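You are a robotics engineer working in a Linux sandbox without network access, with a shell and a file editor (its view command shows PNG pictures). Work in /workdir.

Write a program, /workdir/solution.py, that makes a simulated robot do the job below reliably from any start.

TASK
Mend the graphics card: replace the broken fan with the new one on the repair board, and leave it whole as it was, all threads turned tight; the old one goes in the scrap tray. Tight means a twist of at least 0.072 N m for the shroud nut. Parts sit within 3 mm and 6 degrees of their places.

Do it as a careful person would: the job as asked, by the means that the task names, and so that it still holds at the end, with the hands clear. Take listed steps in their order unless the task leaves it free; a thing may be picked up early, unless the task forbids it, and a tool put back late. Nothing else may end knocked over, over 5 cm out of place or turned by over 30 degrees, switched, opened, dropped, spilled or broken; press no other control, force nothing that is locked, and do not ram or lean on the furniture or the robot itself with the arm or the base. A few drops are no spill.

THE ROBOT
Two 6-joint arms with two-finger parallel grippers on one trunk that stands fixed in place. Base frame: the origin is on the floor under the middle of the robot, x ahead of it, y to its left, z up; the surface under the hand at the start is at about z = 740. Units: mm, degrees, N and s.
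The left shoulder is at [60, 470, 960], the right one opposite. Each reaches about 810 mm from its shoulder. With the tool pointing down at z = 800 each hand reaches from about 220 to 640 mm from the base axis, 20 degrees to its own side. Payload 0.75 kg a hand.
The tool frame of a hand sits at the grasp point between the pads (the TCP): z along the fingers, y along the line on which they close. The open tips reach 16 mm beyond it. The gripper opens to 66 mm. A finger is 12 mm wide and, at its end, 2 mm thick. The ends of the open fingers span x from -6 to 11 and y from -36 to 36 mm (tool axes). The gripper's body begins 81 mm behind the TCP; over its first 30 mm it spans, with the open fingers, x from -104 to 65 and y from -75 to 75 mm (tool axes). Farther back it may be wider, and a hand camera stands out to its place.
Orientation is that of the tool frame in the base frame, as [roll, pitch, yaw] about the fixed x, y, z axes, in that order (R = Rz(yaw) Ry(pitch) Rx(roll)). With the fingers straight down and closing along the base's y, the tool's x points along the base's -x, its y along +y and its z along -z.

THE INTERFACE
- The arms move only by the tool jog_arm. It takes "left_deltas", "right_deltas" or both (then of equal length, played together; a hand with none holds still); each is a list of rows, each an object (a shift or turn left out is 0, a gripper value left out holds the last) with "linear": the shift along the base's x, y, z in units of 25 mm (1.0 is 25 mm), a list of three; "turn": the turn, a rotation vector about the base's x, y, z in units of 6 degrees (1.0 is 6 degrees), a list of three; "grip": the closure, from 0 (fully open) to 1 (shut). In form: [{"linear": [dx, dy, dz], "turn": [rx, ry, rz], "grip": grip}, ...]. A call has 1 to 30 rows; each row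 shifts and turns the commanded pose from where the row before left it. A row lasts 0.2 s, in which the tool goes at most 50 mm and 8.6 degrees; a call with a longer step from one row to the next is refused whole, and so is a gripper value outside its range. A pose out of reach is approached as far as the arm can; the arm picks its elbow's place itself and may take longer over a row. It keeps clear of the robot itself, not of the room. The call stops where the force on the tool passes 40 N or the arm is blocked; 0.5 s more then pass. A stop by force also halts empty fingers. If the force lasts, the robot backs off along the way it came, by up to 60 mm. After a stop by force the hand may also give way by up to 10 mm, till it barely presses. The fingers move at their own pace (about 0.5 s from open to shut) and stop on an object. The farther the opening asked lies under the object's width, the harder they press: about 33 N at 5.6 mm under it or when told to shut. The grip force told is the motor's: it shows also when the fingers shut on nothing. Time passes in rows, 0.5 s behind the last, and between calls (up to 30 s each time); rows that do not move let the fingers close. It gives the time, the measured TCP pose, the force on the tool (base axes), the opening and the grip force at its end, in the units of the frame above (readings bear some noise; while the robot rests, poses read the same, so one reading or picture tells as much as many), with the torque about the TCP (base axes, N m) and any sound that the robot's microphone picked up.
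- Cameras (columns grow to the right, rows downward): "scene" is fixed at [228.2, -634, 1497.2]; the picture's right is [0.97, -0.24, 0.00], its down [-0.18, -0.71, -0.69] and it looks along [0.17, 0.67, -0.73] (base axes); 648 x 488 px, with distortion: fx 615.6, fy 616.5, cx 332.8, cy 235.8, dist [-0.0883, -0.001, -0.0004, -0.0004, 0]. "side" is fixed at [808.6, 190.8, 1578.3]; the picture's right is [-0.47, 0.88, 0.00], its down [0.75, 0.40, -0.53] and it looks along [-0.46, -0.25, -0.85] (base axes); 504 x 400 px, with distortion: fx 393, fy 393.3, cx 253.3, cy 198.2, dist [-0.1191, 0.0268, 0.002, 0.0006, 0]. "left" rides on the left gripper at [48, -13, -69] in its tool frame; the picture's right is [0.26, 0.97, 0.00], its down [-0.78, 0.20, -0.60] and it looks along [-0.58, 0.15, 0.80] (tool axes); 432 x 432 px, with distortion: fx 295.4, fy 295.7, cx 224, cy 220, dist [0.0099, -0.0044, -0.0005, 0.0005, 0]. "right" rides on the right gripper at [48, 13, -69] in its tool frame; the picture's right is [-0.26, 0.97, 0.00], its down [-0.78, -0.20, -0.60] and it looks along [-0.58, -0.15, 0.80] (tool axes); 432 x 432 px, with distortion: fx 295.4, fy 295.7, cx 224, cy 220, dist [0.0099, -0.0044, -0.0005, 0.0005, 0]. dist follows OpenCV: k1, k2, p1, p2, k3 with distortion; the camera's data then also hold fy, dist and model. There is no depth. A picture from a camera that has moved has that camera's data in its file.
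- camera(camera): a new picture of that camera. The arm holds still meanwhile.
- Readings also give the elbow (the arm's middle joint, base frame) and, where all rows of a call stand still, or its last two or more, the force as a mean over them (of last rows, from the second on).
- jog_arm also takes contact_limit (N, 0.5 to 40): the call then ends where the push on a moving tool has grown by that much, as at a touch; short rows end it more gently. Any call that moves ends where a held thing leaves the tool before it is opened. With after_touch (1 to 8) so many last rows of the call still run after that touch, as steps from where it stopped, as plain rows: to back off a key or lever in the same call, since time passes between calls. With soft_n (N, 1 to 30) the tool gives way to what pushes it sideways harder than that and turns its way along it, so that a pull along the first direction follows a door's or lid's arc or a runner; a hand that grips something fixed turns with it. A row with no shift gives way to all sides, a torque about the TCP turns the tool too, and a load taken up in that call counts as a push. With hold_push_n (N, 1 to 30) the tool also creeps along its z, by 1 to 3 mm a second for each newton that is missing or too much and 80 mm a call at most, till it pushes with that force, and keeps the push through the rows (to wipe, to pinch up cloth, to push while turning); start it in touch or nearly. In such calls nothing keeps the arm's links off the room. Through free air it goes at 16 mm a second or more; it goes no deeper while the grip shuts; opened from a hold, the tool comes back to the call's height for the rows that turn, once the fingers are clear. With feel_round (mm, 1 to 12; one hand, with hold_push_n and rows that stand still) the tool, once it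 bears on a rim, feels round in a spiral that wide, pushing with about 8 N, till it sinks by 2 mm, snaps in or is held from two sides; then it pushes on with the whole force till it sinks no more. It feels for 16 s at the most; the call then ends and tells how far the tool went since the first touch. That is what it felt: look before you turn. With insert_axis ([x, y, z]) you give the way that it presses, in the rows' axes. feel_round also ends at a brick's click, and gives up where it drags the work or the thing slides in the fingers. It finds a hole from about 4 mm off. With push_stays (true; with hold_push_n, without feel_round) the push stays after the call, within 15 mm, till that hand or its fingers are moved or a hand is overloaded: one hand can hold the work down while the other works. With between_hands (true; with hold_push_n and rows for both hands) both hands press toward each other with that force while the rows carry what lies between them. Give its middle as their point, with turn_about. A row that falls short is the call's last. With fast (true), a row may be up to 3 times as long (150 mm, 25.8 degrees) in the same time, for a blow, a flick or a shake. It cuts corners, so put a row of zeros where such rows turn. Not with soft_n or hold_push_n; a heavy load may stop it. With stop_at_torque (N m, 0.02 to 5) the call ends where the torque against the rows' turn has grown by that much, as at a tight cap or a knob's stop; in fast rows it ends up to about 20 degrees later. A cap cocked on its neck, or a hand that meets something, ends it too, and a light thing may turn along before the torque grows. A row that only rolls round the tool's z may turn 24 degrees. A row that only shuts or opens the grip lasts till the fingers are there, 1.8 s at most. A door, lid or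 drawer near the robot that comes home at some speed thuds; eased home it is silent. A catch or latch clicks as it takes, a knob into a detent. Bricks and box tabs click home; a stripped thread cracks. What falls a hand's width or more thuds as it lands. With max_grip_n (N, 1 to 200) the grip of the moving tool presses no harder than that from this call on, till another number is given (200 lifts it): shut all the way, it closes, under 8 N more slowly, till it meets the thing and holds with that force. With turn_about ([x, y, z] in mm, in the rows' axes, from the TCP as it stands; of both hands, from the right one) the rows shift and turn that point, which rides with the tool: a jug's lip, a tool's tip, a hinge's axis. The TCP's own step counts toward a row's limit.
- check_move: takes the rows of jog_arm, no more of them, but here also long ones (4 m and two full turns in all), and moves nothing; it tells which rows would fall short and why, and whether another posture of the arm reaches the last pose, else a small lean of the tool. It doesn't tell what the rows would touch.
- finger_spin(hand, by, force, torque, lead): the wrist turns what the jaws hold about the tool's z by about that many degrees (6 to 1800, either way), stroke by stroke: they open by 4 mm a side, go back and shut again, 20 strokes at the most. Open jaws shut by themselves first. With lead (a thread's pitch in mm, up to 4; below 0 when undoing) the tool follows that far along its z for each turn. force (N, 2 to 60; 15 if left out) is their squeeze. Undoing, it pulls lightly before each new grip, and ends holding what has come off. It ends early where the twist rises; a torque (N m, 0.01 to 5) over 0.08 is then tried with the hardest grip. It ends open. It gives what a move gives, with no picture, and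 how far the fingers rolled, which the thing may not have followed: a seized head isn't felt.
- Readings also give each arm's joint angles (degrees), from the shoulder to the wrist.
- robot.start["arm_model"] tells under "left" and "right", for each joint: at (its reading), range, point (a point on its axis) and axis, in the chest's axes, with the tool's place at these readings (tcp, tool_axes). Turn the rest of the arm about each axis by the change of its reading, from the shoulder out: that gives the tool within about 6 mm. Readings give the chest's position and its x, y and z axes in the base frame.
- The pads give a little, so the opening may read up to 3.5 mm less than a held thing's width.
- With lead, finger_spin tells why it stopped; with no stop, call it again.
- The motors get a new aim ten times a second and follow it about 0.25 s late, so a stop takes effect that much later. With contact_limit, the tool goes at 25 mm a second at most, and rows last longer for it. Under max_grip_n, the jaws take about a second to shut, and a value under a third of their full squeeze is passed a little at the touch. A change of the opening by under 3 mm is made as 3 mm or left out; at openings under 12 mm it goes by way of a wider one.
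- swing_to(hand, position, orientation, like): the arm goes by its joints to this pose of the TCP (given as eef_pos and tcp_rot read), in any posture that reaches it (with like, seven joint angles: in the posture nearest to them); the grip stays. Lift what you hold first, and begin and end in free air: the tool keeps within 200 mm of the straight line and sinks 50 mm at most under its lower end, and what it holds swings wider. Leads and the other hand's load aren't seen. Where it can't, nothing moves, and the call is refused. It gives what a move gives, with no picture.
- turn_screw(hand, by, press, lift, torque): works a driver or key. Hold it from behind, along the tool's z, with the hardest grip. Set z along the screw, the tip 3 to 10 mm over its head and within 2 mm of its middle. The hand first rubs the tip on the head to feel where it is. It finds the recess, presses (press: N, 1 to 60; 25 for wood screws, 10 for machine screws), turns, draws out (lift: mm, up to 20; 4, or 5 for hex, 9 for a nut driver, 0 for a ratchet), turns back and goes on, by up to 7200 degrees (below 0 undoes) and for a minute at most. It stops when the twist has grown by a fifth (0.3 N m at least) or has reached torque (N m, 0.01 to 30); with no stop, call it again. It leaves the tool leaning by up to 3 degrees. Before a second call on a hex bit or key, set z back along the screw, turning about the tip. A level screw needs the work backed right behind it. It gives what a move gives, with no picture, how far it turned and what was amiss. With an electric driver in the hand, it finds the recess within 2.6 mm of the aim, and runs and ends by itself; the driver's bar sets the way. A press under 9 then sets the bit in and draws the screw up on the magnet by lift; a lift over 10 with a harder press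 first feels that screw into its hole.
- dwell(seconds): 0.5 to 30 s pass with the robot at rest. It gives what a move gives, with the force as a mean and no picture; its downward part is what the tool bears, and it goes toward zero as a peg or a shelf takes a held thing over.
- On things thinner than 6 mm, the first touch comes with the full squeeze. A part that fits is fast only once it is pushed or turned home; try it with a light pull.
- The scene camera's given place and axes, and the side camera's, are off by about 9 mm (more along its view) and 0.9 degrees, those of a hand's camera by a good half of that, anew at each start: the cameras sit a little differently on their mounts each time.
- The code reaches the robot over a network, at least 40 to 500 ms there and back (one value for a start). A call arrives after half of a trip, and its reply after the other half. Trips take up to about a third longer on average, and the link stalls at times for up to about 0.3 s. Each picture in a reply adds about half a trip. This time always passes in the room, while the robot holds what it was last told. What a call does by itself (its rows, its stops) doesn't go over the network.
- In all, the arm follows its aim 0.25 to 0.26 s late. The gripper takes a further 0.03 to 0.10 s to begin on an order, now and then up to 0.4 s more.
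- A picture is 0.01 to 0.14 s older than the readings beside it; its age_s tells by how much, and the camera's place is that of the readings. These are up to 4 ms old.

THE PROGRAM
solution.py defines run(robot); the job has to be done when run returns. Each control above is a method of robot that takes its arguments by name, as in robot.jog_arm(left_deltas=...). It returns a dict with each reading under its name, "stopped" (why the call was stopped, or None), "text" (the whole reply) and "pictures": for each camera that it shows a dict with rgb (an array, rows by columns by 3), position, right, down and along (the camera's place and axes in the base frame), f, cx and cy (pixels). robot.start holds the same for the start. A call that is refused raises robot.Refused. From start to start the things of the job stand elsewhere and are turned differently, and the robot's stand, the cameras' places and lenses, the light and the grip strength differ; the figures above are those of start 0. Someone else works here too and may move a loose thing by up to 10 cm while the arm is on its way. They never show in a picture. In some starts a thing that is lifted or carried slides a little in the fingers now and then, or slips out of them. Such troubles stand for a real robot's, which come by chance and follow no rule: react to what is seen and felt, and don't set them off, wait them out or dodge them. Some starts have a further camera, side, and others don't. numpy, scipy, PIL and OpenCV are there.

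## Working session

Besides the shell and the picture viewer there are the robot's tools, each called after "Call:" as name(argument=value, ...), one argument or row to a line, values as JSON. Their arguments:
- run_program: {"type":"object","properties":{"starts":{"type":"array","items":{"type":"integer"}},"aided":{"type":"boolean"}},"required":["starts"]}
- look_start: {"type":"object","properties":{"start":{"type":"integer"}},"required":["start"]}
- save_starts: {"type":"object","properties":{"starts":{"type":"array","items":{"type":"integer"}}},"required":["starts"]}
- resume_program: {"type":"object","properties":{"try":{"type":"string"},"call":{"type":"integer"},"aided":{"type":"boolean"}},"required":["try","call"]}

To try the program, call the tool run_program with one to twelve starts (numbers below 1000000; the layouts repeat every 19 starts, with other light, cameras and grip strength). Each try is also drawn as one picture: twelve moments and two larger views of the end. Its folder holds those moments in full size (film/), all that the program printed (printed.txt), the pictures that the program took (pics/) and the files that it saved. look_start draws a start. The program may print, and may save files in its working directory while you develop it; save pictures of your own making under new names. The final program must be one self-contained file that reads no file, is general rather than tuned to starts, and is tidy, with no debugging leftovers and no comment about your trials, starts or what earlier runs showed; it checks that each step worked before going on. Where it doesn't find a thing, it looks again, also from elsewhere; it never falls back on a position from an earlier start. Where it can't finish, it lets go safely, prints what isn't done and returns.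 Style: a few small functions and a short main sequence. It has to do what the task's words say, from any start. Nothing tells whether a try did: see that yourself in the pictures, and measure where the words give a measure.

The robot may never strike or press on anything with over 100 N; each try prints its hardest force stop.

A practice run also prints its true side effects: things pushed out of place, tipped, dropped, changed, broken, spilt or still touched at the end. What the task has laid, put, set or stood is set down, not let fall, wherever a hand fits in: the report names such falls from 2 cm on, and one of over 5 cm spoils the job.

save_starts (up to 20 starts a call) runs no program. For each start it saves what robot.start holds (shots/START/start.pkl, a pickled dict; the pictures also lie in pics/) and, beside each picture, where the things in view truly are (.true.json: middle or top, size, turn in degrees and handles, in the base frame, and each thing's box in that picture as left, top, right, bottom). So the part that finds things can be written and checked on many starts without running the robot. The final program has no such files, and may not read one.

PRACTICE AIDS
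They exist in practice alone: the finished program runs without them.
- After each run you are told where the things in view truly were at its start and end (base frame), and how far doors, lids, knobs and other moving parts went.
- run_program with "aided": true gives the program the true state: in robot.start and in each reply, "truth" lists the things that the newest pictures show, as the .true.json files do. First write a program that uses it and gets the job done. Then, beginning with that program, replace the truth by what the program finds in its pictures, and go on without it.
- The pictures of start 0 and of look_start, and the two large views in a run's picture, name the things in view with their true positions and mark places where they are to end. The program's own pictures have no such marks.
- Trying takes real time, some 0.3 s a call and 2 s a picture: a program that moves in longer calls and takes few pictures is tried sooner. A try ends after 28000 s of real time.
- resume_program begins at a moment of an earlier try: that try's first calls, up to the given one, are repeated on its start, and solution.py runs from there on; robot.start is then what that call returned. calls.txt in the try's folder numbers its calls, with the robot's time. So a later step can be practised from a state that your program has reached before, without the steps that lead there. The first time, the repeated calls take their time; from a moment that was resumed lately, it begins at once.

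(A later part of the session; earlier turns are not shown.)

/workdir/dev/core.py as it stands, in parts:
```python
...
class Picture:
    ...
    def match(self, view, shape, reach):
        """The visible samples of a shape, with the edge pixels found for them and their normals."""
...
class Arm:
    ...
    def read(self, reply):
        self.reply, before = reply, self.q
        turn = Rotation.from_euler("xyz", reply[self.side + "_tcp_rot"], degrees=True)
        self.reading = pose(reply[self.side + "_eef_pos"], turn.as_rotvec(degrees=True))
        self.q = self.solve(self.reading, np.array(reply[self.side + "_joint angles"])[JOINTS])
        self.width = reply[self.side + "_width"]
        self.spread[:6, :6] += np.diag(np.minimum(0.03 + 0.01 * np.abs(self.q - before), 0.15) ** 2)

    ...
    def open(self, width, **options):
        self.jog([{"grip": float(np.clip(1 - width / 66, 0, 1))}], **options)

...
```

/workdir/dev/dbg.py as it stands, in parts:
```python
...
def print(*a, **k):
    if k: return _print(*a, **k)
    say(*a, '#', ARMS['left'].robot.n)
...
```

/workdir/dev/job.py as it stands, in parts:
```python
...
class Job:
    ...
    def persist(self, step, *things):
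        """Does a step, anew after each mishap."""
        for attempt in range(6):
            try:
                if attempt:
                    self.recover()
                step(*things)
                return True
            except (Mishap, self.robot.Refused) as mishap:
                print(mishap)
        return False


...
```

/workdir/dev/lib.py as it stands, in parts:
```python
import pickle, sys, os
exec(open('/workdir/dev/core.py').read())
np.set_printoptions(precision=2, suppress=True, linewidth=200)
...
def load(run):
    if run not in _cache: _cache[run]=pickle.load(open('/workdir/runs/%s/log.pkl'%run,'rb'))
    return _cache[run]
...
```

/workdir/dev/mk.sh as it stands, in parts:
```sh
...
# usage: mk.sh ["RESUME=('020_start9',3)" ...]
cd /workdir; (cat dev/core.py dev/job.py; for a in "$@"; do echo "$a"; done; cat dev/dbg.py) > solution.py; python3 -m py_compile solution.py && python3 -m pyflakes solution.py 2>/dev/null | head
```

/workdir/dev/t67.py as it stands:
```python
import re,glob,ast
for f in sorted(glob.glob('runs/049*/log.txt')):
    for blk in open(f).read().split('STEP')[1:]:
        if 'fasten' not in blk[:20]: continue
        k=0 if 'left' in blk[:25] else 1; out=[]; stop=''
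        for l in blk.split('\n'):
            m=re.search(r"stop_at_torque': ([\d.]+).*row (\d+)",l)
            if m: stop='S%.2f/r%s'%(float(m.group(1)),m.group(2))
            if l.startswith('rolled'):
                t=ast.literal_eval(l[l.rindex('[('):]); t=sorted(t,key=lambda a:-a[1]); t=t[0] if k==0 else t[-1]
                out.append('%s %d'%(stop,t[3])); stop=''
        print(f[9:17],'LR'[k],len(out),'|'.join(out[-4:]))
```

```bash
cd /workdir && awk '/^STEP 8/,/^STEP 9/' runs/050_start285/log.txt | grep -v "locate" | cut -c1-220
```

```text
STEP 8 install left nut # 380 t 534.7 cpu 50
  choose left nut 16 ('left', 0, 0, 0, 'cramped', np.int64(0))
  choose left nut 32 ('left', 0, 0, 0, 'cramped', np.int64(0))
  refit left nut # 384 0.71 by [ 0.74 -1.06 -1.02  0.1   0.02  0.  ] at [ -0.09 123.77  -2.96] [(442, 97, 758, -180, 0), (442, -153, 758, -90, 0)]
  refit left nut # 387 0.70 by [ 0.24 -0.57  0.3   0.04 -0.08 -0.  ] at [  0.17 123.2   -2.67] [(442, 97, 758, -180, 0), (442, -153, 758, -90, 0)]
  refit left nut # 391 0.58 by [ 0.22 -0.2   0.63 -0.14 -0.12 -0.  ] at [  0.39 122.99  -2.04] [(442, 97, 758, -180, 0), (442, -153, 758, -90, 0)]
  held  left nut # 394 0.52 by [ 0.4  -0.14  0.27 -0.25  0.14 -0.  ] [(442, 97, 758, -180, 0), (442, -153, 758, -90, 0)]
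  tips left nut 7.5 sank [-0.1  0.1 -0. ]
  held  left nut # 397 0.49 by [-0.16 -0.27  0.29 -0.76 -0.16  0.  ] [(441, 100, 791, -180, 1), (442, -153, 758, -90, 0)]
  held  left nut # 402 0.65 by [ 0.26  0.23 -0.19  0.45 -0.2  -0.  ] [(441, 42, 821, 180, 1), (442, -153, 758, -90, 0)]
  held  left nut # 405 0.56 by [-0.26  0.31  0.74  0.04 -0.17 -0.  ] [(447, 42, 810, 180, 0), (442, -153, 758, -90, 0)]
pressed left # 407 load [ 7.64 66.65 47.78 -0.47 -0.45  0.02] roll 40.3 w 14.5 z 816.3 F [-9.1, 9.6, 3.3] 0.01 [(450, 40, 806, 180, 1), (442, -153, 758, -90, 0)]
  held  left nut # 409 0.47 by [-0.04  0.17  0.19  0.16  0.11  0.  ] [(451, 39, 804, 180, 1), (442, -153, 758, -90, 0)]
  held  left nut # 412 0.51 by [-0.04 -0.03 -0.07  0.06  0.09  0.  ] [(444, 41, 809, 180, 0), (442, -153, 758, -90, 0)]
pressed left # 418 load [ 1.07 67.6  44.86 -0.14 -0.06  0.16] roll 39.6 w 14.5 z 813.4 F [0.7, -2.3, 4.9] 0.0 [(443, 41, 803, 180, 0), (442, -153, 758, -90, 0)]
  held  left nut # 420 0.53 by [ 0.16  0.1  -0.12  0.42 -0.06 -0.  ] [(443, 41, 803, 180, 0), (442, -153, 758, -90, 0)]
pressed left # 421 load [ 0.82 67.71 45.02 -0.2  -0.26  0.1 ] roll 39.7 w 14.5 z 813.6 F [14.5, -17.5, -4.7] -0.03 [(443, 41, 804, 180, 0), (442, -153, 758, -90, 0)]
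pressed left # 422 load [ 1.22 67.63 44.71 -0.4  -0.26  0.21] roll 39.7 w 14.5 z 813.3 F [8.4, -8.1, 8.9] -0.03 [(443, 41, 803, -180, 0), (442, -153, 758, -90, 0)]
  held  left nut # 424 0.46 by [-0.06  0.08 -0.05  0.64  0.04  0.  ] [(443, 41, 803, -180, 0), (442, -153, 758, -90, 0)]
pressed left # 425 load [ 0.95 67.55 44.92 -0.14 -0.24  0.06] roll 39.9 w 14.5 z 813.5 F [15.6, -16.1, -3.3] 0.01 [(443, 41, 803, 180, 0), (442, -153, 758, -90, 0)]
pressed left # 426 load [ 1.18 67.37 44.8  -0.33 -0.34  0.27] roll 39.7 w 14.5 z 813.4 F [-8.6, 11.7, 4.2] -0.01 [(443, 41, 803, -180, 0), (442, -153, 758, -90, 0)]
  held  left nut # 428 0.44 by [ 0.04  0.14 -0.02  0.63 -0.08 -0.  ] [(443, 41, 803, -180, 0), (442, -153, 758, -90, 0)]
pressed left # 429 load [ 0.72 67.93 45.29 -0.26 -0.44  0.27] roll 39.9 w 14.5 z 813.9 F [15.1, -17.3, -5.3] -0.01 [(443, 41, 804, -180, 0), (442, -153, 758, -90, 0)]
pressed left # 430 load [ 0.55 67.87 45.   -0.37 -0.24  0.26] roll 40.0 w 14.5 z 813.6 F [-9.0, 11.5, 1.7] 0.0 [(442, 41, 803, -180, 0), (442, -153, 758, -90, 0)]
  held  left nut # 432 0.49 by [ 0.05  0.21  0.02  0.81 -0.1  -0.  ] [(442, 41, 803, -180, 0), (442, -153, 758, -90, 0)]
pressed left # 433 load [ 0.93 68.24 46.75 -0.16 -0.57  0.07] roll 40.4 w 14.5 z 815.4 F [14.7, -15.4, -3.6] 0.01 [(442, 42, 805, -180, 1), (442, -153, 758, -90, 0)]
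pressed left # 434 load [ 1.28 67.86 44.93 -0.34 -0.68  0.39] roll 40.1 w 14.5 z 813.6 F [4.2, -3.1, 4.0] -0.04 [(442, 42, 803, -180, 1), (442, -153, 758, -90, 0)]
  held  left nut # 436 0.59 by [-0.11  0.22  0.57 -0.13 -0.08  0.  ] [(442, 42, 803, -180, 1), (442, -153, 758, -90, 0)]
pressed left # 437 load [ 1.05 67.59 45.69 -0.02 -0.16  0.1 ] roll 40.4 w 14.5 z 813.5 F [-9.6, 13.1, 1.2] -0.01 [(442, 41, 804, -180, 0), (442, -153, 758, -90, 0)]
pressed left # 438 load [ 1.54 67.08 45.35 -0.32 -0.37  0.12] roll 40.4 w 14.5 z 813.2 F [6.1, -5.7, 11.0] -0.02 [(443, 41, 803, -180, 0), (442, -153, 758, -90, 0)]
  held  left nut # 440 0.53 by [-0.12  0.3   0.29  0.63 -0.03 -0.  ] [(443, 41, 803, -180, 0), (442, -153, 758, -90, 0)]
pressed left # 441 load [ 0.54 68.15 46.66 -0.37 -0.39  0.17] roll 40.7 w 14.5 z 814.4 F [12.0, -12.3, -4.9] -0.02 [(442, 41, 804, -180, 1), (442, -153, 758, -90, 0)]
pressed left # 442 load [ 0.66 68.02 45.74 -0.67 -0.4   0.19] roll 40.9 w 14.5 z 813.5 F [2.9, -1.8, 8.1] -0.02 [(442, 41, 803, -180, 1), (442, -153, 758, -90, 0)]
  held  left nut # 444 0.61 by [ 0.09 -0.1  -0.22  0.19 -0.15 -0.  ] [(442, 41, 803, -180, 1), (442, -153, 758, -90, 0)]
pressed left # 445 load [ 0.67 67.93 45.99 -0.49 -0.36  0.66] roll 40.5 w 14.5 z 813.9 F [-6.6, 7.6, 0.4] 0.03 [(442, 41, 804, -179, 1), (442, -153, 758, -90, 0)]
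pressed left # 446 load [ 0.85 67.62 45.8  -0.5  -0.26  0.35] roll 40.8 w 14.5 z 813.7 F [-9.9, 12.1, 3.7] 0.03 [(442, 41, 803, -180, 1), (442, -153, 758, -90, 0)]
  held  left nut # 448 0.51 by [ 0.04  0.01 -0.13  0.37 -0.22 -0.  ] [(442, 41, 803, -180, 1), (442, -153, 758, -90, 0)]
pressed left # 449 load [ 0.78 67.56 45.6  -0.33 -0.27  0.54] roll 40.8 w 14.5 z 813.7 F [-4.3, 4.1, 1.8] 0.0 [(442, 41, 803, -180, 1), (442, -153, 758, -90, 0)]
pressed left # 450 load [ 0.94 67.38 45.19 -0.53 -0.38  0.45] roll 40.9 w 14.5 z 813.3 F [7.8, -9.0, 8.7] 0.02 [(442, 41, 803, -180, 1), (442, -153, 758, -90, 0)]
  held  left nut # 452 0.48 by [ 0.09  0.11  0.1   0.2  -0.03 -0.  ] [(442, 41, 803, -180, 1), (442, -153, 758, -90, 0)]
pressed left # 453 load [-0.98 67.84 48.59 -0.76 -0.42  0.19] roll 41.3 w 14.5 z 816.4 F [14.5, -16.0, -2.8] 0.0 [(441, 41, 806, -180, 1), (442, -153, 758, -90, 0)]
pressed left # 454 load [ 0.76 68.01 45.89 -0.55 -0.51  0.29] roll 41.2 w 14.5 z 813.7 F [-6.1, 9.7, 1.7] 0.08 [(442, 41, 804, -179, 2), (442, -153, 758, -90, 0)]
  held  left nut # 456 0.56 by [-0.05 -0.29  0.06 -1.23 -0.01  0.  ] [(442, 41, 804, -179, 2), (442, -153, 758, -90, 0)]
pressed left # 457 load [ 0.98 68.11 46.44 -0.3  -0.1   0.42] roll 40.6 w 14.5 z 814.0 F [-10.0, 12.8, 0.7] 0.0 [(442, 41, 804, -179, 1), (442, -153, 758, -90, 0)]
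pressed left # 458 load [ 1.36 67.72 45.72 -0.29 -0.3   0.43] roll 40.5 w 14.5 z 813.3 F [-7.1, 10.0, 5.4] -0.01 [(443, 40, 803, -179, 0), (442, -153, 758, -90, 0)]
  held  left nut # 460 0.55 by [-0.13  0.17 -0.04  0.72  0.02  0.  ] [(443, 40, 803, -179, 0), (442, -153, 758, -90, 0)]
pressed left # 461 load [ 0.49 68.12 46.98 -0.4  -0.2   0.17] roll 41.2 w 14.5 z 814.6 F [6.6, -6.4, -4.4] -0.05 [(442, 41, 804, -180, 1), (442, -153, 758, -90, 0)]
pressed left # 462 load [ 0.93 67.99 45.54 -0.49 -0.51  0.2 ] roll 41.1 w 14.5 z 813.2 F [8.5, -9.5, 8.6] 0.01 [(442, 41, 803, -180, 1), (442, -153, 758, -90, 0)]
  held  left nut # 464 0.51 by [ 0.14  0.04  0.08  0.21 -0.06 -0.  ] [(442, 41, 803, -180, 1), (442, -153, 758, -90, 0)]
pressed left # 465 load [ 1.74 66.86 51.23 -0.57 -0.77  0.22] roll 41.1 w 14.5 z 818.9 F [11.7, -12.3, -2.1] -0.01 [(443, 40, 809, -180, 1), (442, -153, 758, -90, 0)]
  held  left nut # 466 0.52 by [-0.07 -0.09 -0.19  0.05  0.09  0.  ] [(443, 40, 809, -180, 1), (442, -153, 758, -90, 0)]
  refit shroud # 466 0.77 by [-0.1   0.09  0.34 -0.05  0.12 -0.03] at [-0.07  0.22 28.79] [(442, -27, 783, -90, 0)]
pressed left # 467 load [ 0.88 67.78 51.47 -0.23 -0.47  0.2 ] roll 41.1 w 14.5 z 819.3 F [3.7, -2.9, -5.5] 0.02 [(442, 41, 809, -180, 1), (442, -153, 758, -90, 0)]
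  held  left nut # 468 0.60 by [ 0.04  0.01  0.14 -0.26 -0.03  0.  ] [(442, 41, 810, -180, 1), (442, -153, 758, -90, 0)]
  refit shroud # 468 0.76 by [-0.07  0.13 -0.23  0.03  0.02 -0.06] at [-0.04  0.27 28.22] [(442, -27, 783, -90, 0)]
pressed left # 469 load [ 0.46 68.13 53.83 -0.39 -0.39  0.28] roll 41.0 w 14.5 z 821.5 F [0.6, -0.8, -5.4] -0.03 [(442, 41, 811, -180, 0), (442, -153, 758, -90, 0)]
  held  left nut # 470 0.71 by [ 0.05 -0.2  -0.47  0.29 -0.    0.  ] [(442, 41, 812, -180, 0), (442, -153, 758, -90, 0)]
  refit shroud # 470 0.76 by [-0.15  0.18  0.03  0.07 -0.03  0.02] at [-0.12  0.31 28.48] [(442, -27, 783, -90, 0)]
the left nut does not find its thread # 470
  spot left nut [  0. 125.]
  held  left nut # 472 0.76 by [ 0.08 -0.14 -0.13 -0.06  0.05 -0.  ] [(442, 40, 820, -179, 1), (442, -153, 758, -90, 0)]
  held  left nut # 477 0.45 by [-0.02  0.02 -0.05  0.13  0.01  0.  ] [(441, 99, 791, -179, 1), (442, -153, 758, -90, 0)]
  held  left nut # 479 0.49 by [ 0.06  0.01 -0.19  0.19  0.11  0.  ] [(441, 97, 769, -179, 1), (442, -153, 758, -90, 0)]
pressed left # 480 load [ -0.33 124.12  -0.31  -0.08  -0.18   0.36] roll 46.0 w 14.5 z 768.3 F [1.6, -1.8, 11.5] -0.01 [(440, 97, 758, -179, 0), (442, -153, 758, -90, 0)]
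  refit left nut # 484 0.70 by [ 0.06  0.01 -0.97  0.56  0.31  0.  ] at [ -0.27 124.12  -1.27] [(440, 97, 758, -179, 0), (442, -153, 758, -90, 0)]
  refit left nut # 492 0.69 by [-0.31 -0.45 -2.27  0.87  0.1   0.  ] at [ -0.31 125.55  -2.27] [(440, 97, 758, -179, 0), (442, -153, 758, -90, 0)]
  refit toppled nut # 492 0.45 by [ 3.95 -0.58  1.31 -0.04  0.28 -0.39] at [-29.23  91.01   1.31] [(440, 97, 758, -179, 0), (442, -153, 758, -90, 0)]
  refit toppled nut # 492 0.47 by [-1.4   0.07  1.51 -0.09 -0.03  0.79] at [32.87 90.61  1.51] [(440, 97, 758, -179, 0), (442, -153, 758, -90, 0)]
  refit left nut # 494 0.69 by [ 0.33 -1.73 -1.8   0.37 -0.01  0.  ] at [  0.02 123.85  -4.09] [(440, 97, 758, -179, 0), (442, -153, 758, -90, 0)]
  choose left nut 16 ('left', 0, 0, 0, 'cramped', np.int64(0))
  choose left nut 32 ('left', 0, 0, 0, 'cramped', np.int64(0))
  refit left nut # 497 0.70 by [ 0.08 -0.24 -0.38  0.02 -0.03  0.  ] at [  0.1  123.61  -4.48] [(440, 97, 758, -179, 0), (442, -153, 758, -90, 0)]
  refit left nut # 499 0.70 by [-0.07 -0.02  1.7  -0.16 -0.07 -0.  ] at [  0.03 123.56  -2.78] [(440, 97, 758, -179, 0), (442, -153, 758, -90, 0)]
  refit left nut # 501 0.58 by [ 0.21 -0.15  1.01 -0.17 -0.04 -0.  ] at [  0.24 123.39  -1.77] [(440, 97, 758, -179, 0), (442, -153, 758, -90, 0)]
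  held  left nut # 504 0.51 by [ 0.43 -0.32  0.54 -0.59  0.22 -0.  ] [(440, 97, 758, -179, 0), (442, -153, 758, -90, 0)]
  tips left nut 4.6 sank [-0.59  0.11 -0.9 ]
  held  left nut # 508 0.35 by [-0.11 -0.19  0.17 -0.51 -0.1   0.  ] [(441, 96, 795, -179, 1), (442, -153, 758, -90, 0)]
  held  left nut # 513 0.58 by [ 0.22  0.13 -0.35  0.26  0.28  0.  ] [(440, 42, 821, -179, 0), (442, -153, 758, -90, 0)]
  held  left nut # 517 0.53 by [0.07 0.25 0.85 0.33 0.53 0.  ] [(445, 43, 813, -179, 0), (442, -153, 758, -90, 0)]
pressed left # 519 load [ 5.47 68.8  47.72 -0.33 -0.5   0.05] roll 39.2 w 14.4 z 813.7 F [-7.7, 8.5, 5.4] 0.01 [(446, 42, 807, -179, 1), (442, -153, 758, -90, 0)]
  held  left nut # 521 0.57 by [ 0.05  0.13  0.15 -0.13  0.44 -0.  ] [(446, 42, 807, -179, 1), (442, -153, 758, -90, 0)]
  held  left nut # 525 0.65 by [-0.25 -0.01 -0.04 -0.22  0.35 -0.  ] [(441, 42, 813, -179, 1), (442, -153, 758, -90, 0)]
pressed left # 533 load [ 0.68 68.37 47.68 -0.14 -0.2  -0.14] roll 38.6 w 14.4 z 813.6 F [-5.7, 5.4, 4.2] 0.01 [(442, 42, 806, -180, 1), (442, -153, 758, -90, 0)]
  held  left nut # 535 0.62 by [-0.1   0.15  0.31  0.65  0.6   0.  ] [(442, 42, 806, -180, 1), (442, -153, 758, -90, 0)]
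pressed left # 536 load [ 0.3  68.8  48.38  0.21  0.18 -0.11] roll 38.5 w 14.4 z 813.9 F [12.5, -16.0, -2.3] -0.02 [(441, 42, 807, -180, 2), (442, -153, 758, -90, 0)]
pressed left # 537 load [ 0.76 68.09 47.73 -0.17 -0.23 -0.09] roll 38.4 w 14.4 z 813.3 F [11.3, -14.7, -1.3] 0.0 [(442, 42, 806, -180, 2), (442, -153, 758, -90, 0)]
  held  left nut # 539 0.64 by [-0.11  0.01 -0.03  0.13  0.42  0.  ] [(442, 42, 806, -180, 2), (442, -153, 758, -90, 0)]
pressed left # 540 load [ 0.68 68.33 47.86 -0.24 -0.01 -0.07] roll 38.4 w 14.4 z 813.5 F [12.7, -14.6, -3.9] 0.0 [(442, 42, 806, -179, 3), (442, -153, 758, -90, 0)]
pressed left # 541 load [ 1.19 67.92 46.63 -0.32 -0.32  0.04] roll 38.1 w 14.4 z 812.3 F [0.0, 0.7, 3.3] 0.0 [(442, 41, 805, -179, 5), (442, -153, 758, -90, 0)]
  held  left nut # 543 0.57 by [-0.3  -0.67 -0.24 -2.26  0.13 -0.01] [(442, 41, 805, -179, 5), (442, -153, 758, -90, 0)]
pressed left # 544 load [-0.02 71.38 48.35 -0.04 -0.33  0.07] roll 37.4 w 14.4 z 814.2 F [-9.8, 12.8, 0.2] -0.02 [(441, 44, 807, -179, 4), (442, -153, 758, -90, 0)]
pressed left # 545 load [ 1.26 69.15 47.91 -0.44 -0.53  0.07] roll 37.4 w 14.4 z 813.8 F [-1.7, 2.9, 3.4] 0.01 [(442, 42, 806, -179, 4), (442, -153, 758, -90, 0)]
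  held  left nut # 547 0.65 by [ 0.08 -0.22  0.   -0.56 -0.15  0.  ] [(442, 42, 806, -179, 4), (442, -153, 758, -90, 0)]
pressed left # 548 load [-1.02 69.78 48.25 -0.21 -0.25  0.17] roll 37.2 w 14.4 z 814.1 F [-1.9, 3.1, 0.9] -0.03 [(440, 43, 807, -179, 3), (442, -153, 758, -90, 0)]
pressed left # 549 load [-1.07 70.25 47.77 -0.02 -0.14  0.16] roll 37.2 w 14.4 z 813.6 F [-5.5, 6.5, 5.8] 0.05 [(440, 43, 806, -179, 3), (442, -153, 758, -90, 0)]
  held  left nut # 551 0.70 by [ 0.13 -0.14 -0.16 -0.32 -0.16  0.  ] [(440, 43, 806, -179, 3), (442, -153, 758, -90, 0)]
pressed left # 552 load [-0.21 68.89 48.24 -0.06 -0.09  0.17] roll 37.3 w 14.4 z 814.0 F [-10.1, 12.4, -0.5] -0.03 [(441, 42, 807, -179, 3), (442, -153, 758, -90, 0)]
pressed left # 553 load [ 0.95 68.17 45.71 -0.36 -0.2   0.08] roll 37.4 w 14.4 z 811.5 F [-5.8, 5.8, 3.4] 0.0 [(442, 41, 804, -176, 1), (442, -153, 758, -90, 0)]
  held  left nut # 555 0.54 by [ 0.05 -0.04 -0.08  0.41  0.32  0.  ] [(442, 41, 804, -176, 1), (442, -153, 758, -90, 0)]
  refit left nut # 559 0.75 by [-0.11  0.21  0.15  0.08 -0.32 -0.  ] at [ 1.17 67.98 44.85] [(443, 41, 803, -175, 0), (442, -153, 758, -90, 0)]
STEP 9 install right nut # 561 t 744.9 cpu 71
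```

```bash
cd /workdir && cat > dev/t73.py <<'E'
import pickle,glob,sys,numpy as np
np.set_printoptions(precision=2,suppress=True,linewidth=220)
LOG,STATE=pickle.load(open('runs/'+sys.argv[1]+'/log.pkl','rb'))
side=sys.argv[4] if len(sys.argv)>4 else 'left'
for i in range(int(sys.argv[2]),int(sys.argv[3])):
    n,k,r=LOG[i]
    rows=k.get(side+'_deltas',[])
    lin=sum(np.array(x.get('linear',[0,0,0])) for x in rows)*25 if rows else None
    tu=sum(np.array(x.get('turn',[0,0,0])) for x in rows)*6 if rows else None
    g=[round(x['grip'],2) for x in rows if 'grip' in x]
    print(i,n[:3],r.get('time'),len(rows),lin,tu,g,'->',r.get(side+'_eef_pos'),r.get(side+'_width'),r.get(side+'_ft_force'),r.get(side+'_joint angles'))
E
python3 dev/t73.py 050_start290 281 296 right; python3 dev/t73.py 050_start290 306 320 right;  python3 dev/t73.py 050_start290 331 339 right; python3 dev/t73.py 050_start290 351 361 right
```

```text
281 jog 438.5 2 [ 4.84  0.54 21.7 ] [ 1.79 -1.   -0.67] [] -> [391.3, 56.5, 872.3] 62.3 [7.4, 10.9, -1.9] [55.8, 56.9, 0.0, 34.3, 6.5, 77.8, -36.6]
282 cam None 0 None None [] -> None None None None
283 jog 440.9 6 [ -1.47  -1.27 -72.86] [-1.39  0.68  0.51] [] -> [392.3, 57.1, 820.6] 62.3 [-3.0, -6.0, 1.8] [55.8, 59.1, 0.0, 39.9, 6.5, 69.9, -37.6]
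284 cam None 0 None None [] -> None None None None
285 jog 443.2 6 [ -0.32   1.85 -20.89] [ 0.47 -0.31  0.15] [] -> [391.8, 60.0, 801.5] 62.3 [0.7, 2.0, 2.7] [55.9, 60.0, 0.0, 42.0, 7.0, 66.0, -38.7]
286 jog 444.3 2 [-0.62 -3.16 -3.1 ] [-0.93  0.16 -0.41] [] -> [392.4, 56.4, 797.1] 62.3 [2.1, 3.4, 1.2] [55.9, 60.1, 0.0, 42.7, 6.2, 65.8, -37.9]
287 jog 445.4 2 [1.24 4.33 8.22] [ 1.06 -0.35  0.21] [] -> [392.5, 57.3, 798.7] 62.3 [2.6, 3.7, 1.2] [56.0, 60.1, 0.0, 42.5, 6.2, 65.8, -37.9]
288 jog 446.6 2 [ 0.1  -0.61 -2.42] [-0.1   0.3  -0.02] [] -> [390.7, 59.2, 801.2] 62.3 [-8.6, -12.5, 1.4] [56.0, 60.1, 0.0, 42.0, 6.9, 66.3, -38.1]
289 jog 447.6 2 [-0.11 -2.53 -5.6 ] [-0.51 -0.06 -0.08] [] -> [390.7, 58.8, 798.0] 62.3 [1.9, 2.8, 2.7] [55.9, 60.1, 0.0, 42.5, 7.0, 65.7, -38.2]
290 cam None 0 None None [] -> None None None None
291 jog 450.1 4 [ 0.7   3.29 10.2 ] [ 1.   -0.37 -0.01] [] -> [391.2, 58.6, 795.9] 62.3 [6.8, 9.9, -1.4] [55.9, 60.3, 0.0, 42.6, 6.9, 65.4, -38.3]
292 jog 451.4 1 [0 0 0] [0 0 0] [1.0] -> [390.7, 58.1, 794.3] 49.1 [-0.9, -1.8, 0.3] [55.9, 60.3, 0.0, 42.9, 6.9, 65.2, -38.3]
293 cam None 0 None None [] -> None None None None
294 jog 452.9 2 [ 0.06 -0.62 -3.71] [-0.  -0.   0.1] [] -> [391.0, 58.2, 794.0] 49.1 [9.1, 12.7, 2.6] [55.9, 60.3, 0.0, 43.0, 6.9, 65.0, -38.3]
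295 jog 454.0 1 [0 0 0] [0 0 0] [0.06] -> [390.3, 57.8, 791.2] 62.0 [7.4, 11.2, -1.8] [55.9, 60.3, 0.0, 43.6, 6.9, 64.5, -38.4]
306 jog 466.6 7 [ -1.37  -1.51 -76.8 ] [-1.68  1.09  0.26] [] -> [392.8, 57.3, 826.4] 62.0 [1.1, 0.5, 2.8] [55.9, 57.7, 0.0, 41.7, 6.1, 68.6, -37.0]
307 jog 467.7 2 [ 0.74  0.64 -0.51] [-0.09  0.02  0.3 ] [] -> [392.9, 57.2, 825.3] 62.0 [0.4, 0.7, 2.3] [55.9, 57.8, 0.0, 41.9, 6.1, 68.4, -37.6]
308 cam None 0 None None [] -> None None None None
309 jog 470.2 7 [ -0.51   2.3  -25.55] [0.16 0.15 0.07] [] -> [392.0, 58.8, 797.6] 62.0 [-2.0, -3.3, 1.9] [55.9, 60.6, 0.0, 41.6, 6.6, 66.3, -38.2]
310 jog 471.4 2 [ 1.56  0.52 17.2 ] [ 0.83 -0.89 -0.36] [] -> [392.6, 57.3, 795.9] 62.0 [11.6, 15.3, -3.3] [56.0, 60.6, 0.0, 41.9, 6.1, 66.2, -37.5]
311 jog 472.6 2 [-0.45 -1.5   0.64] [-0.12  0.52  0.04] [] -> [389.8, 55.9, 794.3] 62.0 [7.2, 10.1, -4.2] [56.0, 60.6, 0.0, 42.1, 6.5, 66.7, -37.6]
312 jog 473.7 2 [2.64 3.69 5.24] [ 0.97 -0.74  0.09] [] -> [392.0, 59.1, 799.4] 62.0 [8.4, 12.6, -4.1] [56.0, 60.4, 0.0, 41.7, 6.5, 66.2, -38.1]
313 jog 474.9 2 [ -2.81  -3.96 -10.78] [-1.21  0.86 -0.19] [] -> [389.5, 55.5, 793.6] 62.0 [-0.5, 0.1, -3.3] [56.0, 60.2, 0.0, 43.0, 6.6, 65.9, -37.9]
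314 jog 476.2 3 [ 0.31  0.46 -5.36] [-0.25  0.12  0.06] [] -> [391.7, 59.2, 802.2] 62.0 [-9.9, -12.2, 1.0] [56.0, 60.3, 0.0, 41.4, 6.6, 66.8, -37.9]
315 jog 477.3 2 [-1.   -2.28 -8.25] [-0.54  0.35 -0.09] [] -> [391.3, 57.9, 795.9] 62.0 [-4.1, -7.5, 1.5] [56.0, 60.6, 0.0, 41.9, 6.4, 66.3, -37.5]
316 cam None 0 None None [] -> None None None None
317 jog 479.3 4 [ 0.93  3.18 10.75] [ 0.86 -0.57 -0.1 ] [] -> [391.0, 57.6, 794.0] 62.0 [-0.7, 0.8, -1.4] [56.0, 60.7, 0.0, 42.0, 6.5, 66.1, -37.7]
318 jog 480.8 1 [0 0 0] [0 0 0] [1.0] -> [391.1, 57.6, 794.1] 49.1 [-0.8, 0.1, -0.3] [56.0, 60.7, 0.0, 42.0, 6.6, 66.1, -37.8]
319 cam None 0 None None [] -> None None None None
331 cam None 0 None None [] -> None None None None
332 jog 496.9 7 [ -1.15  -1.75 -78.9 ] [-1.9   1.13  0.25] [] -> [391.8, 57.7, 825.3] 62.0 [0.7, 1.9, 2.2] [56.0, 58.1, 0.0, 41.2, 6.2, 68.9, -37.1]
333 cam None 0 None None [] -> None None None None
334 jog 499.5 7 [ -2.56   1.41 -26.96] [-0.18  0.13  0.5 ] [] -> [390.3, 57.7, 798.6] 62.0 [0.4, 0.9, 2.7] [56.1, 59.8, 0.0, 42.9, 6.5, 65.7, -37.9]
335 cam None 0 None None [] -> None None None None
336 jog 501.7 5 [ 2.18  2.25 12.18] [ 0.85 -0.69 -0.1 ] [] -> [389.1, 57.3, 794.7] 62.0 [6.3, 8.0, -1.4] [56.1, 60.0, 0.0, 43.2, 6.7, 65.5, -38.5]
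337 jog 503.0 1 [0 0 0] [0 0 0] [1.0] -> [389.5, 56.4, 794.2] 49.1 [8.1, 11.9, 0.1] [56.0, 60.0, 0.0, 43.3, 6.7, 65.5, -38.5]
338 cam None 0 None None [] -> None None None None
351 jog 519.1 7 [  1.54  -3.74 -80.65] [-2.17  1.24  0.06] [] -> [390.7, 57.0, 821.3] 62.0 [-0.4, 0.2, 3.6] [56.0, 58.6, 0.0, 40.9, 6.3, 69.4, -37.7]
352 cam None 0 None None [] -> None None None None
353 jog 521.4 6 [ -2.86   1.45 -23.74] [0.23 0.02 0.21] [] -> [388.8, 56.1, 796.1] 62.0 [-3.4, -5.2, 3.1] [56.0, 60.3, 0.0, 42.3, 6.7, 66.7, -38.5]
354 jog 522.5 2 [ 3.31  2.85 16.79] [ 1.49 -1.09 -0.54] [] -> [388.5, 55.5, 793.5] 62.0 [11.5, 16.2, -3.1] [56.0, 59.8, 0.0, 43.9, 6.8, 65.3, -38.2]
355 jog 523.6 2 [1.5  2.01 1.78] [ 0.11 -0.22  0.16] [] -> [390.6, 58.6, 801.3] 62.0 [-3.7, -5.5, -1.2] [56.0, 59.8, 0.0, 42.6, 6.8, 65.9, -38.1]
356 jog 524.7 2 [ -2.97  -3.87 -12.8 ] [-1.08  0.66  0.08] [] -> [390.1, 56.8, 796.8] 62.0 [1.2, 1.8, 0.0] [56.0, 59.8, 0.0, 43.3, 6.6, 65.5, -38.0]
357 cam None 0 None None [] -> None None None None
358 jog 527.0 3 [2.24 1.55 6.62] [ 0.68 -0.27 -0.35] [] -> [389.6, 56.4, 796.4] 62.0 [-3.2, -4.0, -2.2] [56.0, 59.8, 0.0, 43.4, 6.6, 65.6, -38.0]
359 jog 528.3 1 [0 0 0] [0 0 0] [1.0] -> [389.9, 56.9, 797.5] 49.1 [8.1, 12.3, -1.3] [56.0, 59.6, 0.0, 43.5, 6.7, 65.3, -38.2]
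360 cam None 0 None None [] -> None None None None
```

```bash
cd /workdir && grep -h "  tips" runs/04[3-9]_start*/log.txt runs/050*/log.txt | python3 -c "
import sys,re,numpy as np,collections
D=collections.defaultdict(list)
for l in sys.stdin:
    m=re.match(r'\s+tips (.*?) (-?[\d.]+) sank \[(.*)\]',l)
    if m: D[m[1].split()[-1] if 'nut' in m[1] else m[1]].append([float(m[2])]+[float(x) for x in m[3].split()])
np.set_printoptions(precision=2,suppress=True)
for k,v in D.items():
    v=np.array(v); print(k,len(v),'tips',np.percentile(v[:,0],[0,2,10,50,90,98,100]),'sank',np.percentile(v[:,3],[0,2,10,50,90,98,100]))
"; sed -i 's/049\*/050*/' dev/t67.py; python3 dev/t67.py
```

```text
nut 305 tips [-1.9   2.64  5.4   6.3   7.7   9.37 10.3 ] sank [-17.64 -15.83 -14.05  -1.19   0.21   1.31   3.09]
shroud 147 tips [-0.1   0.29  0.9   2.4   4.4   5.54  8.9 ] sank [-2.47 -1.91 -0.95 -0.02  1.59  3.52  4.48]
broken fan 97 tips [-0.1   0.37  1.86  3.7   5.74  7.11  7.5 ] sank [-4.35 -3.4  -1.64  0.02  2.2   3.25  5.92]
new fan 83 tips [0.9  1.13 2.   2.7  3.7  4.07 4.3 ] sank [-1.27 -0.98 -0.54  0.    0.59  1.43  2.46]
start273 R 9  -165| -103|S0.08/r11 162|S0.10/r3 161
start273 L 9  178| -119|S0.08/r9 163|S0.10/r3 161
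start280 R 9  -93| -32|S0.08/r10 -121|S0.10/r3 -122
start280 L 9  -137| -76|S0.08/r11 -172|S0.10/r3 -173
start281 R 9  -86| -24|S0.08/r11 -121|S0.10/r3 -122
start281 L 9  -160| -96|S0.08/r10 -178|S0.10/r3 -178
start282 R 9  -91| -29|S0.08/r10 -119|S0.10/r3 -120
start282 L 9  -165| -103|S0.08/r9 177|S0.10/r3 175
start283 R 9  -90| -30|S0.08/r10 -120|S0.10/r4 -124
start283 L 9  -158| -97|S0.08/r9 -175|S0.10/r7 -175
start284 R 9  -155| -92|S0.08/r10 -173|S0.10/r3 -174
start284 L 9  -169| -106|S0.08/r10 170|S0.10/r7 161
start285 R 9  -72| -11|S0.08/r10 -101|S0.10/r3 -102
start285 L 9  -163| -102|S0.08/r10 170|S0.10/r3 170
start286 R 9  -90| -31|S0.08/r10 -116|S0.10/r8 -116
start286 L 9  -165| -105|S0.08/r11 155|S0.10/r3 154
start287 R 9  -92| -29|S0.08/r10 -106|S0.10/r3 -108
start287 L 9  -63| 0|S0.08/r13 -120|S0.10/r4 -121
start288 R 9  -92| -28|S0.08/r9 -105|S0.10/r7 -106
start288 L 9  -160| -99|S0.08/r11 164|S0.10/r3 162
start289 R 9  -162| -99|S0.08/r8 -167|S0.10/r4 -170
start289 L 9  172| -128|S0.08/r11 134|S0.10/r3 133
start290 R 9  -93| -32|S0.08/r10 -119|S0.10/r3 -121
start290 L 9  178| -120|S0.08/r11 159|S0.10/r4 157
```

```bash
cd /workdir && python3 - <<'E'
p='dev/job.py'; s=open(p).read()
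assert s.count('for attempt in range(6):')==1
open(p,'w').write(s.replace('for attempt in range(6):','for attempt in range(8):'))
p='dev/core.py'; s=open(p).read()
doc='''"""Replaces the broken fan of a graphics card.

The nuts and the shroud come off, the broken fan goes into the scrap tray, the new one takes its
seat, and the shroud and the nuts go back on and are tightened. Things are found by fitting their
outlines to the pictures of the hand cameras; the same fits correct the arms' own readings.
"""
'''
if not s.startswith('"""'): open(p,'w').write(doc+s)
E
cp dev/job.py dev/job_v14.py; cp dev/core.py dev/core_v14.py
cat dev/core.py dev/job.py > solution.py && python3 -m py_compile solution.py && wc -l solution.py && awk 'length>120' solution.py | wc -l && grep -nE "open\(['\"]|pickle|imwrite|truth|import " solution.py; cp solution.py dev/final_051.py
```

```text
1196 solution.py
0
7:from itertools import product
9:import cv2
10:import numpy as np
11:from numpy.linalg import inv, norm
12:from scipy.linalg import eigh
13:from scipy.ndimage import gaussian_filter1d, map_coordinates, maximum_filter1d
14:from scipy.spatial.transform import Rotation
```

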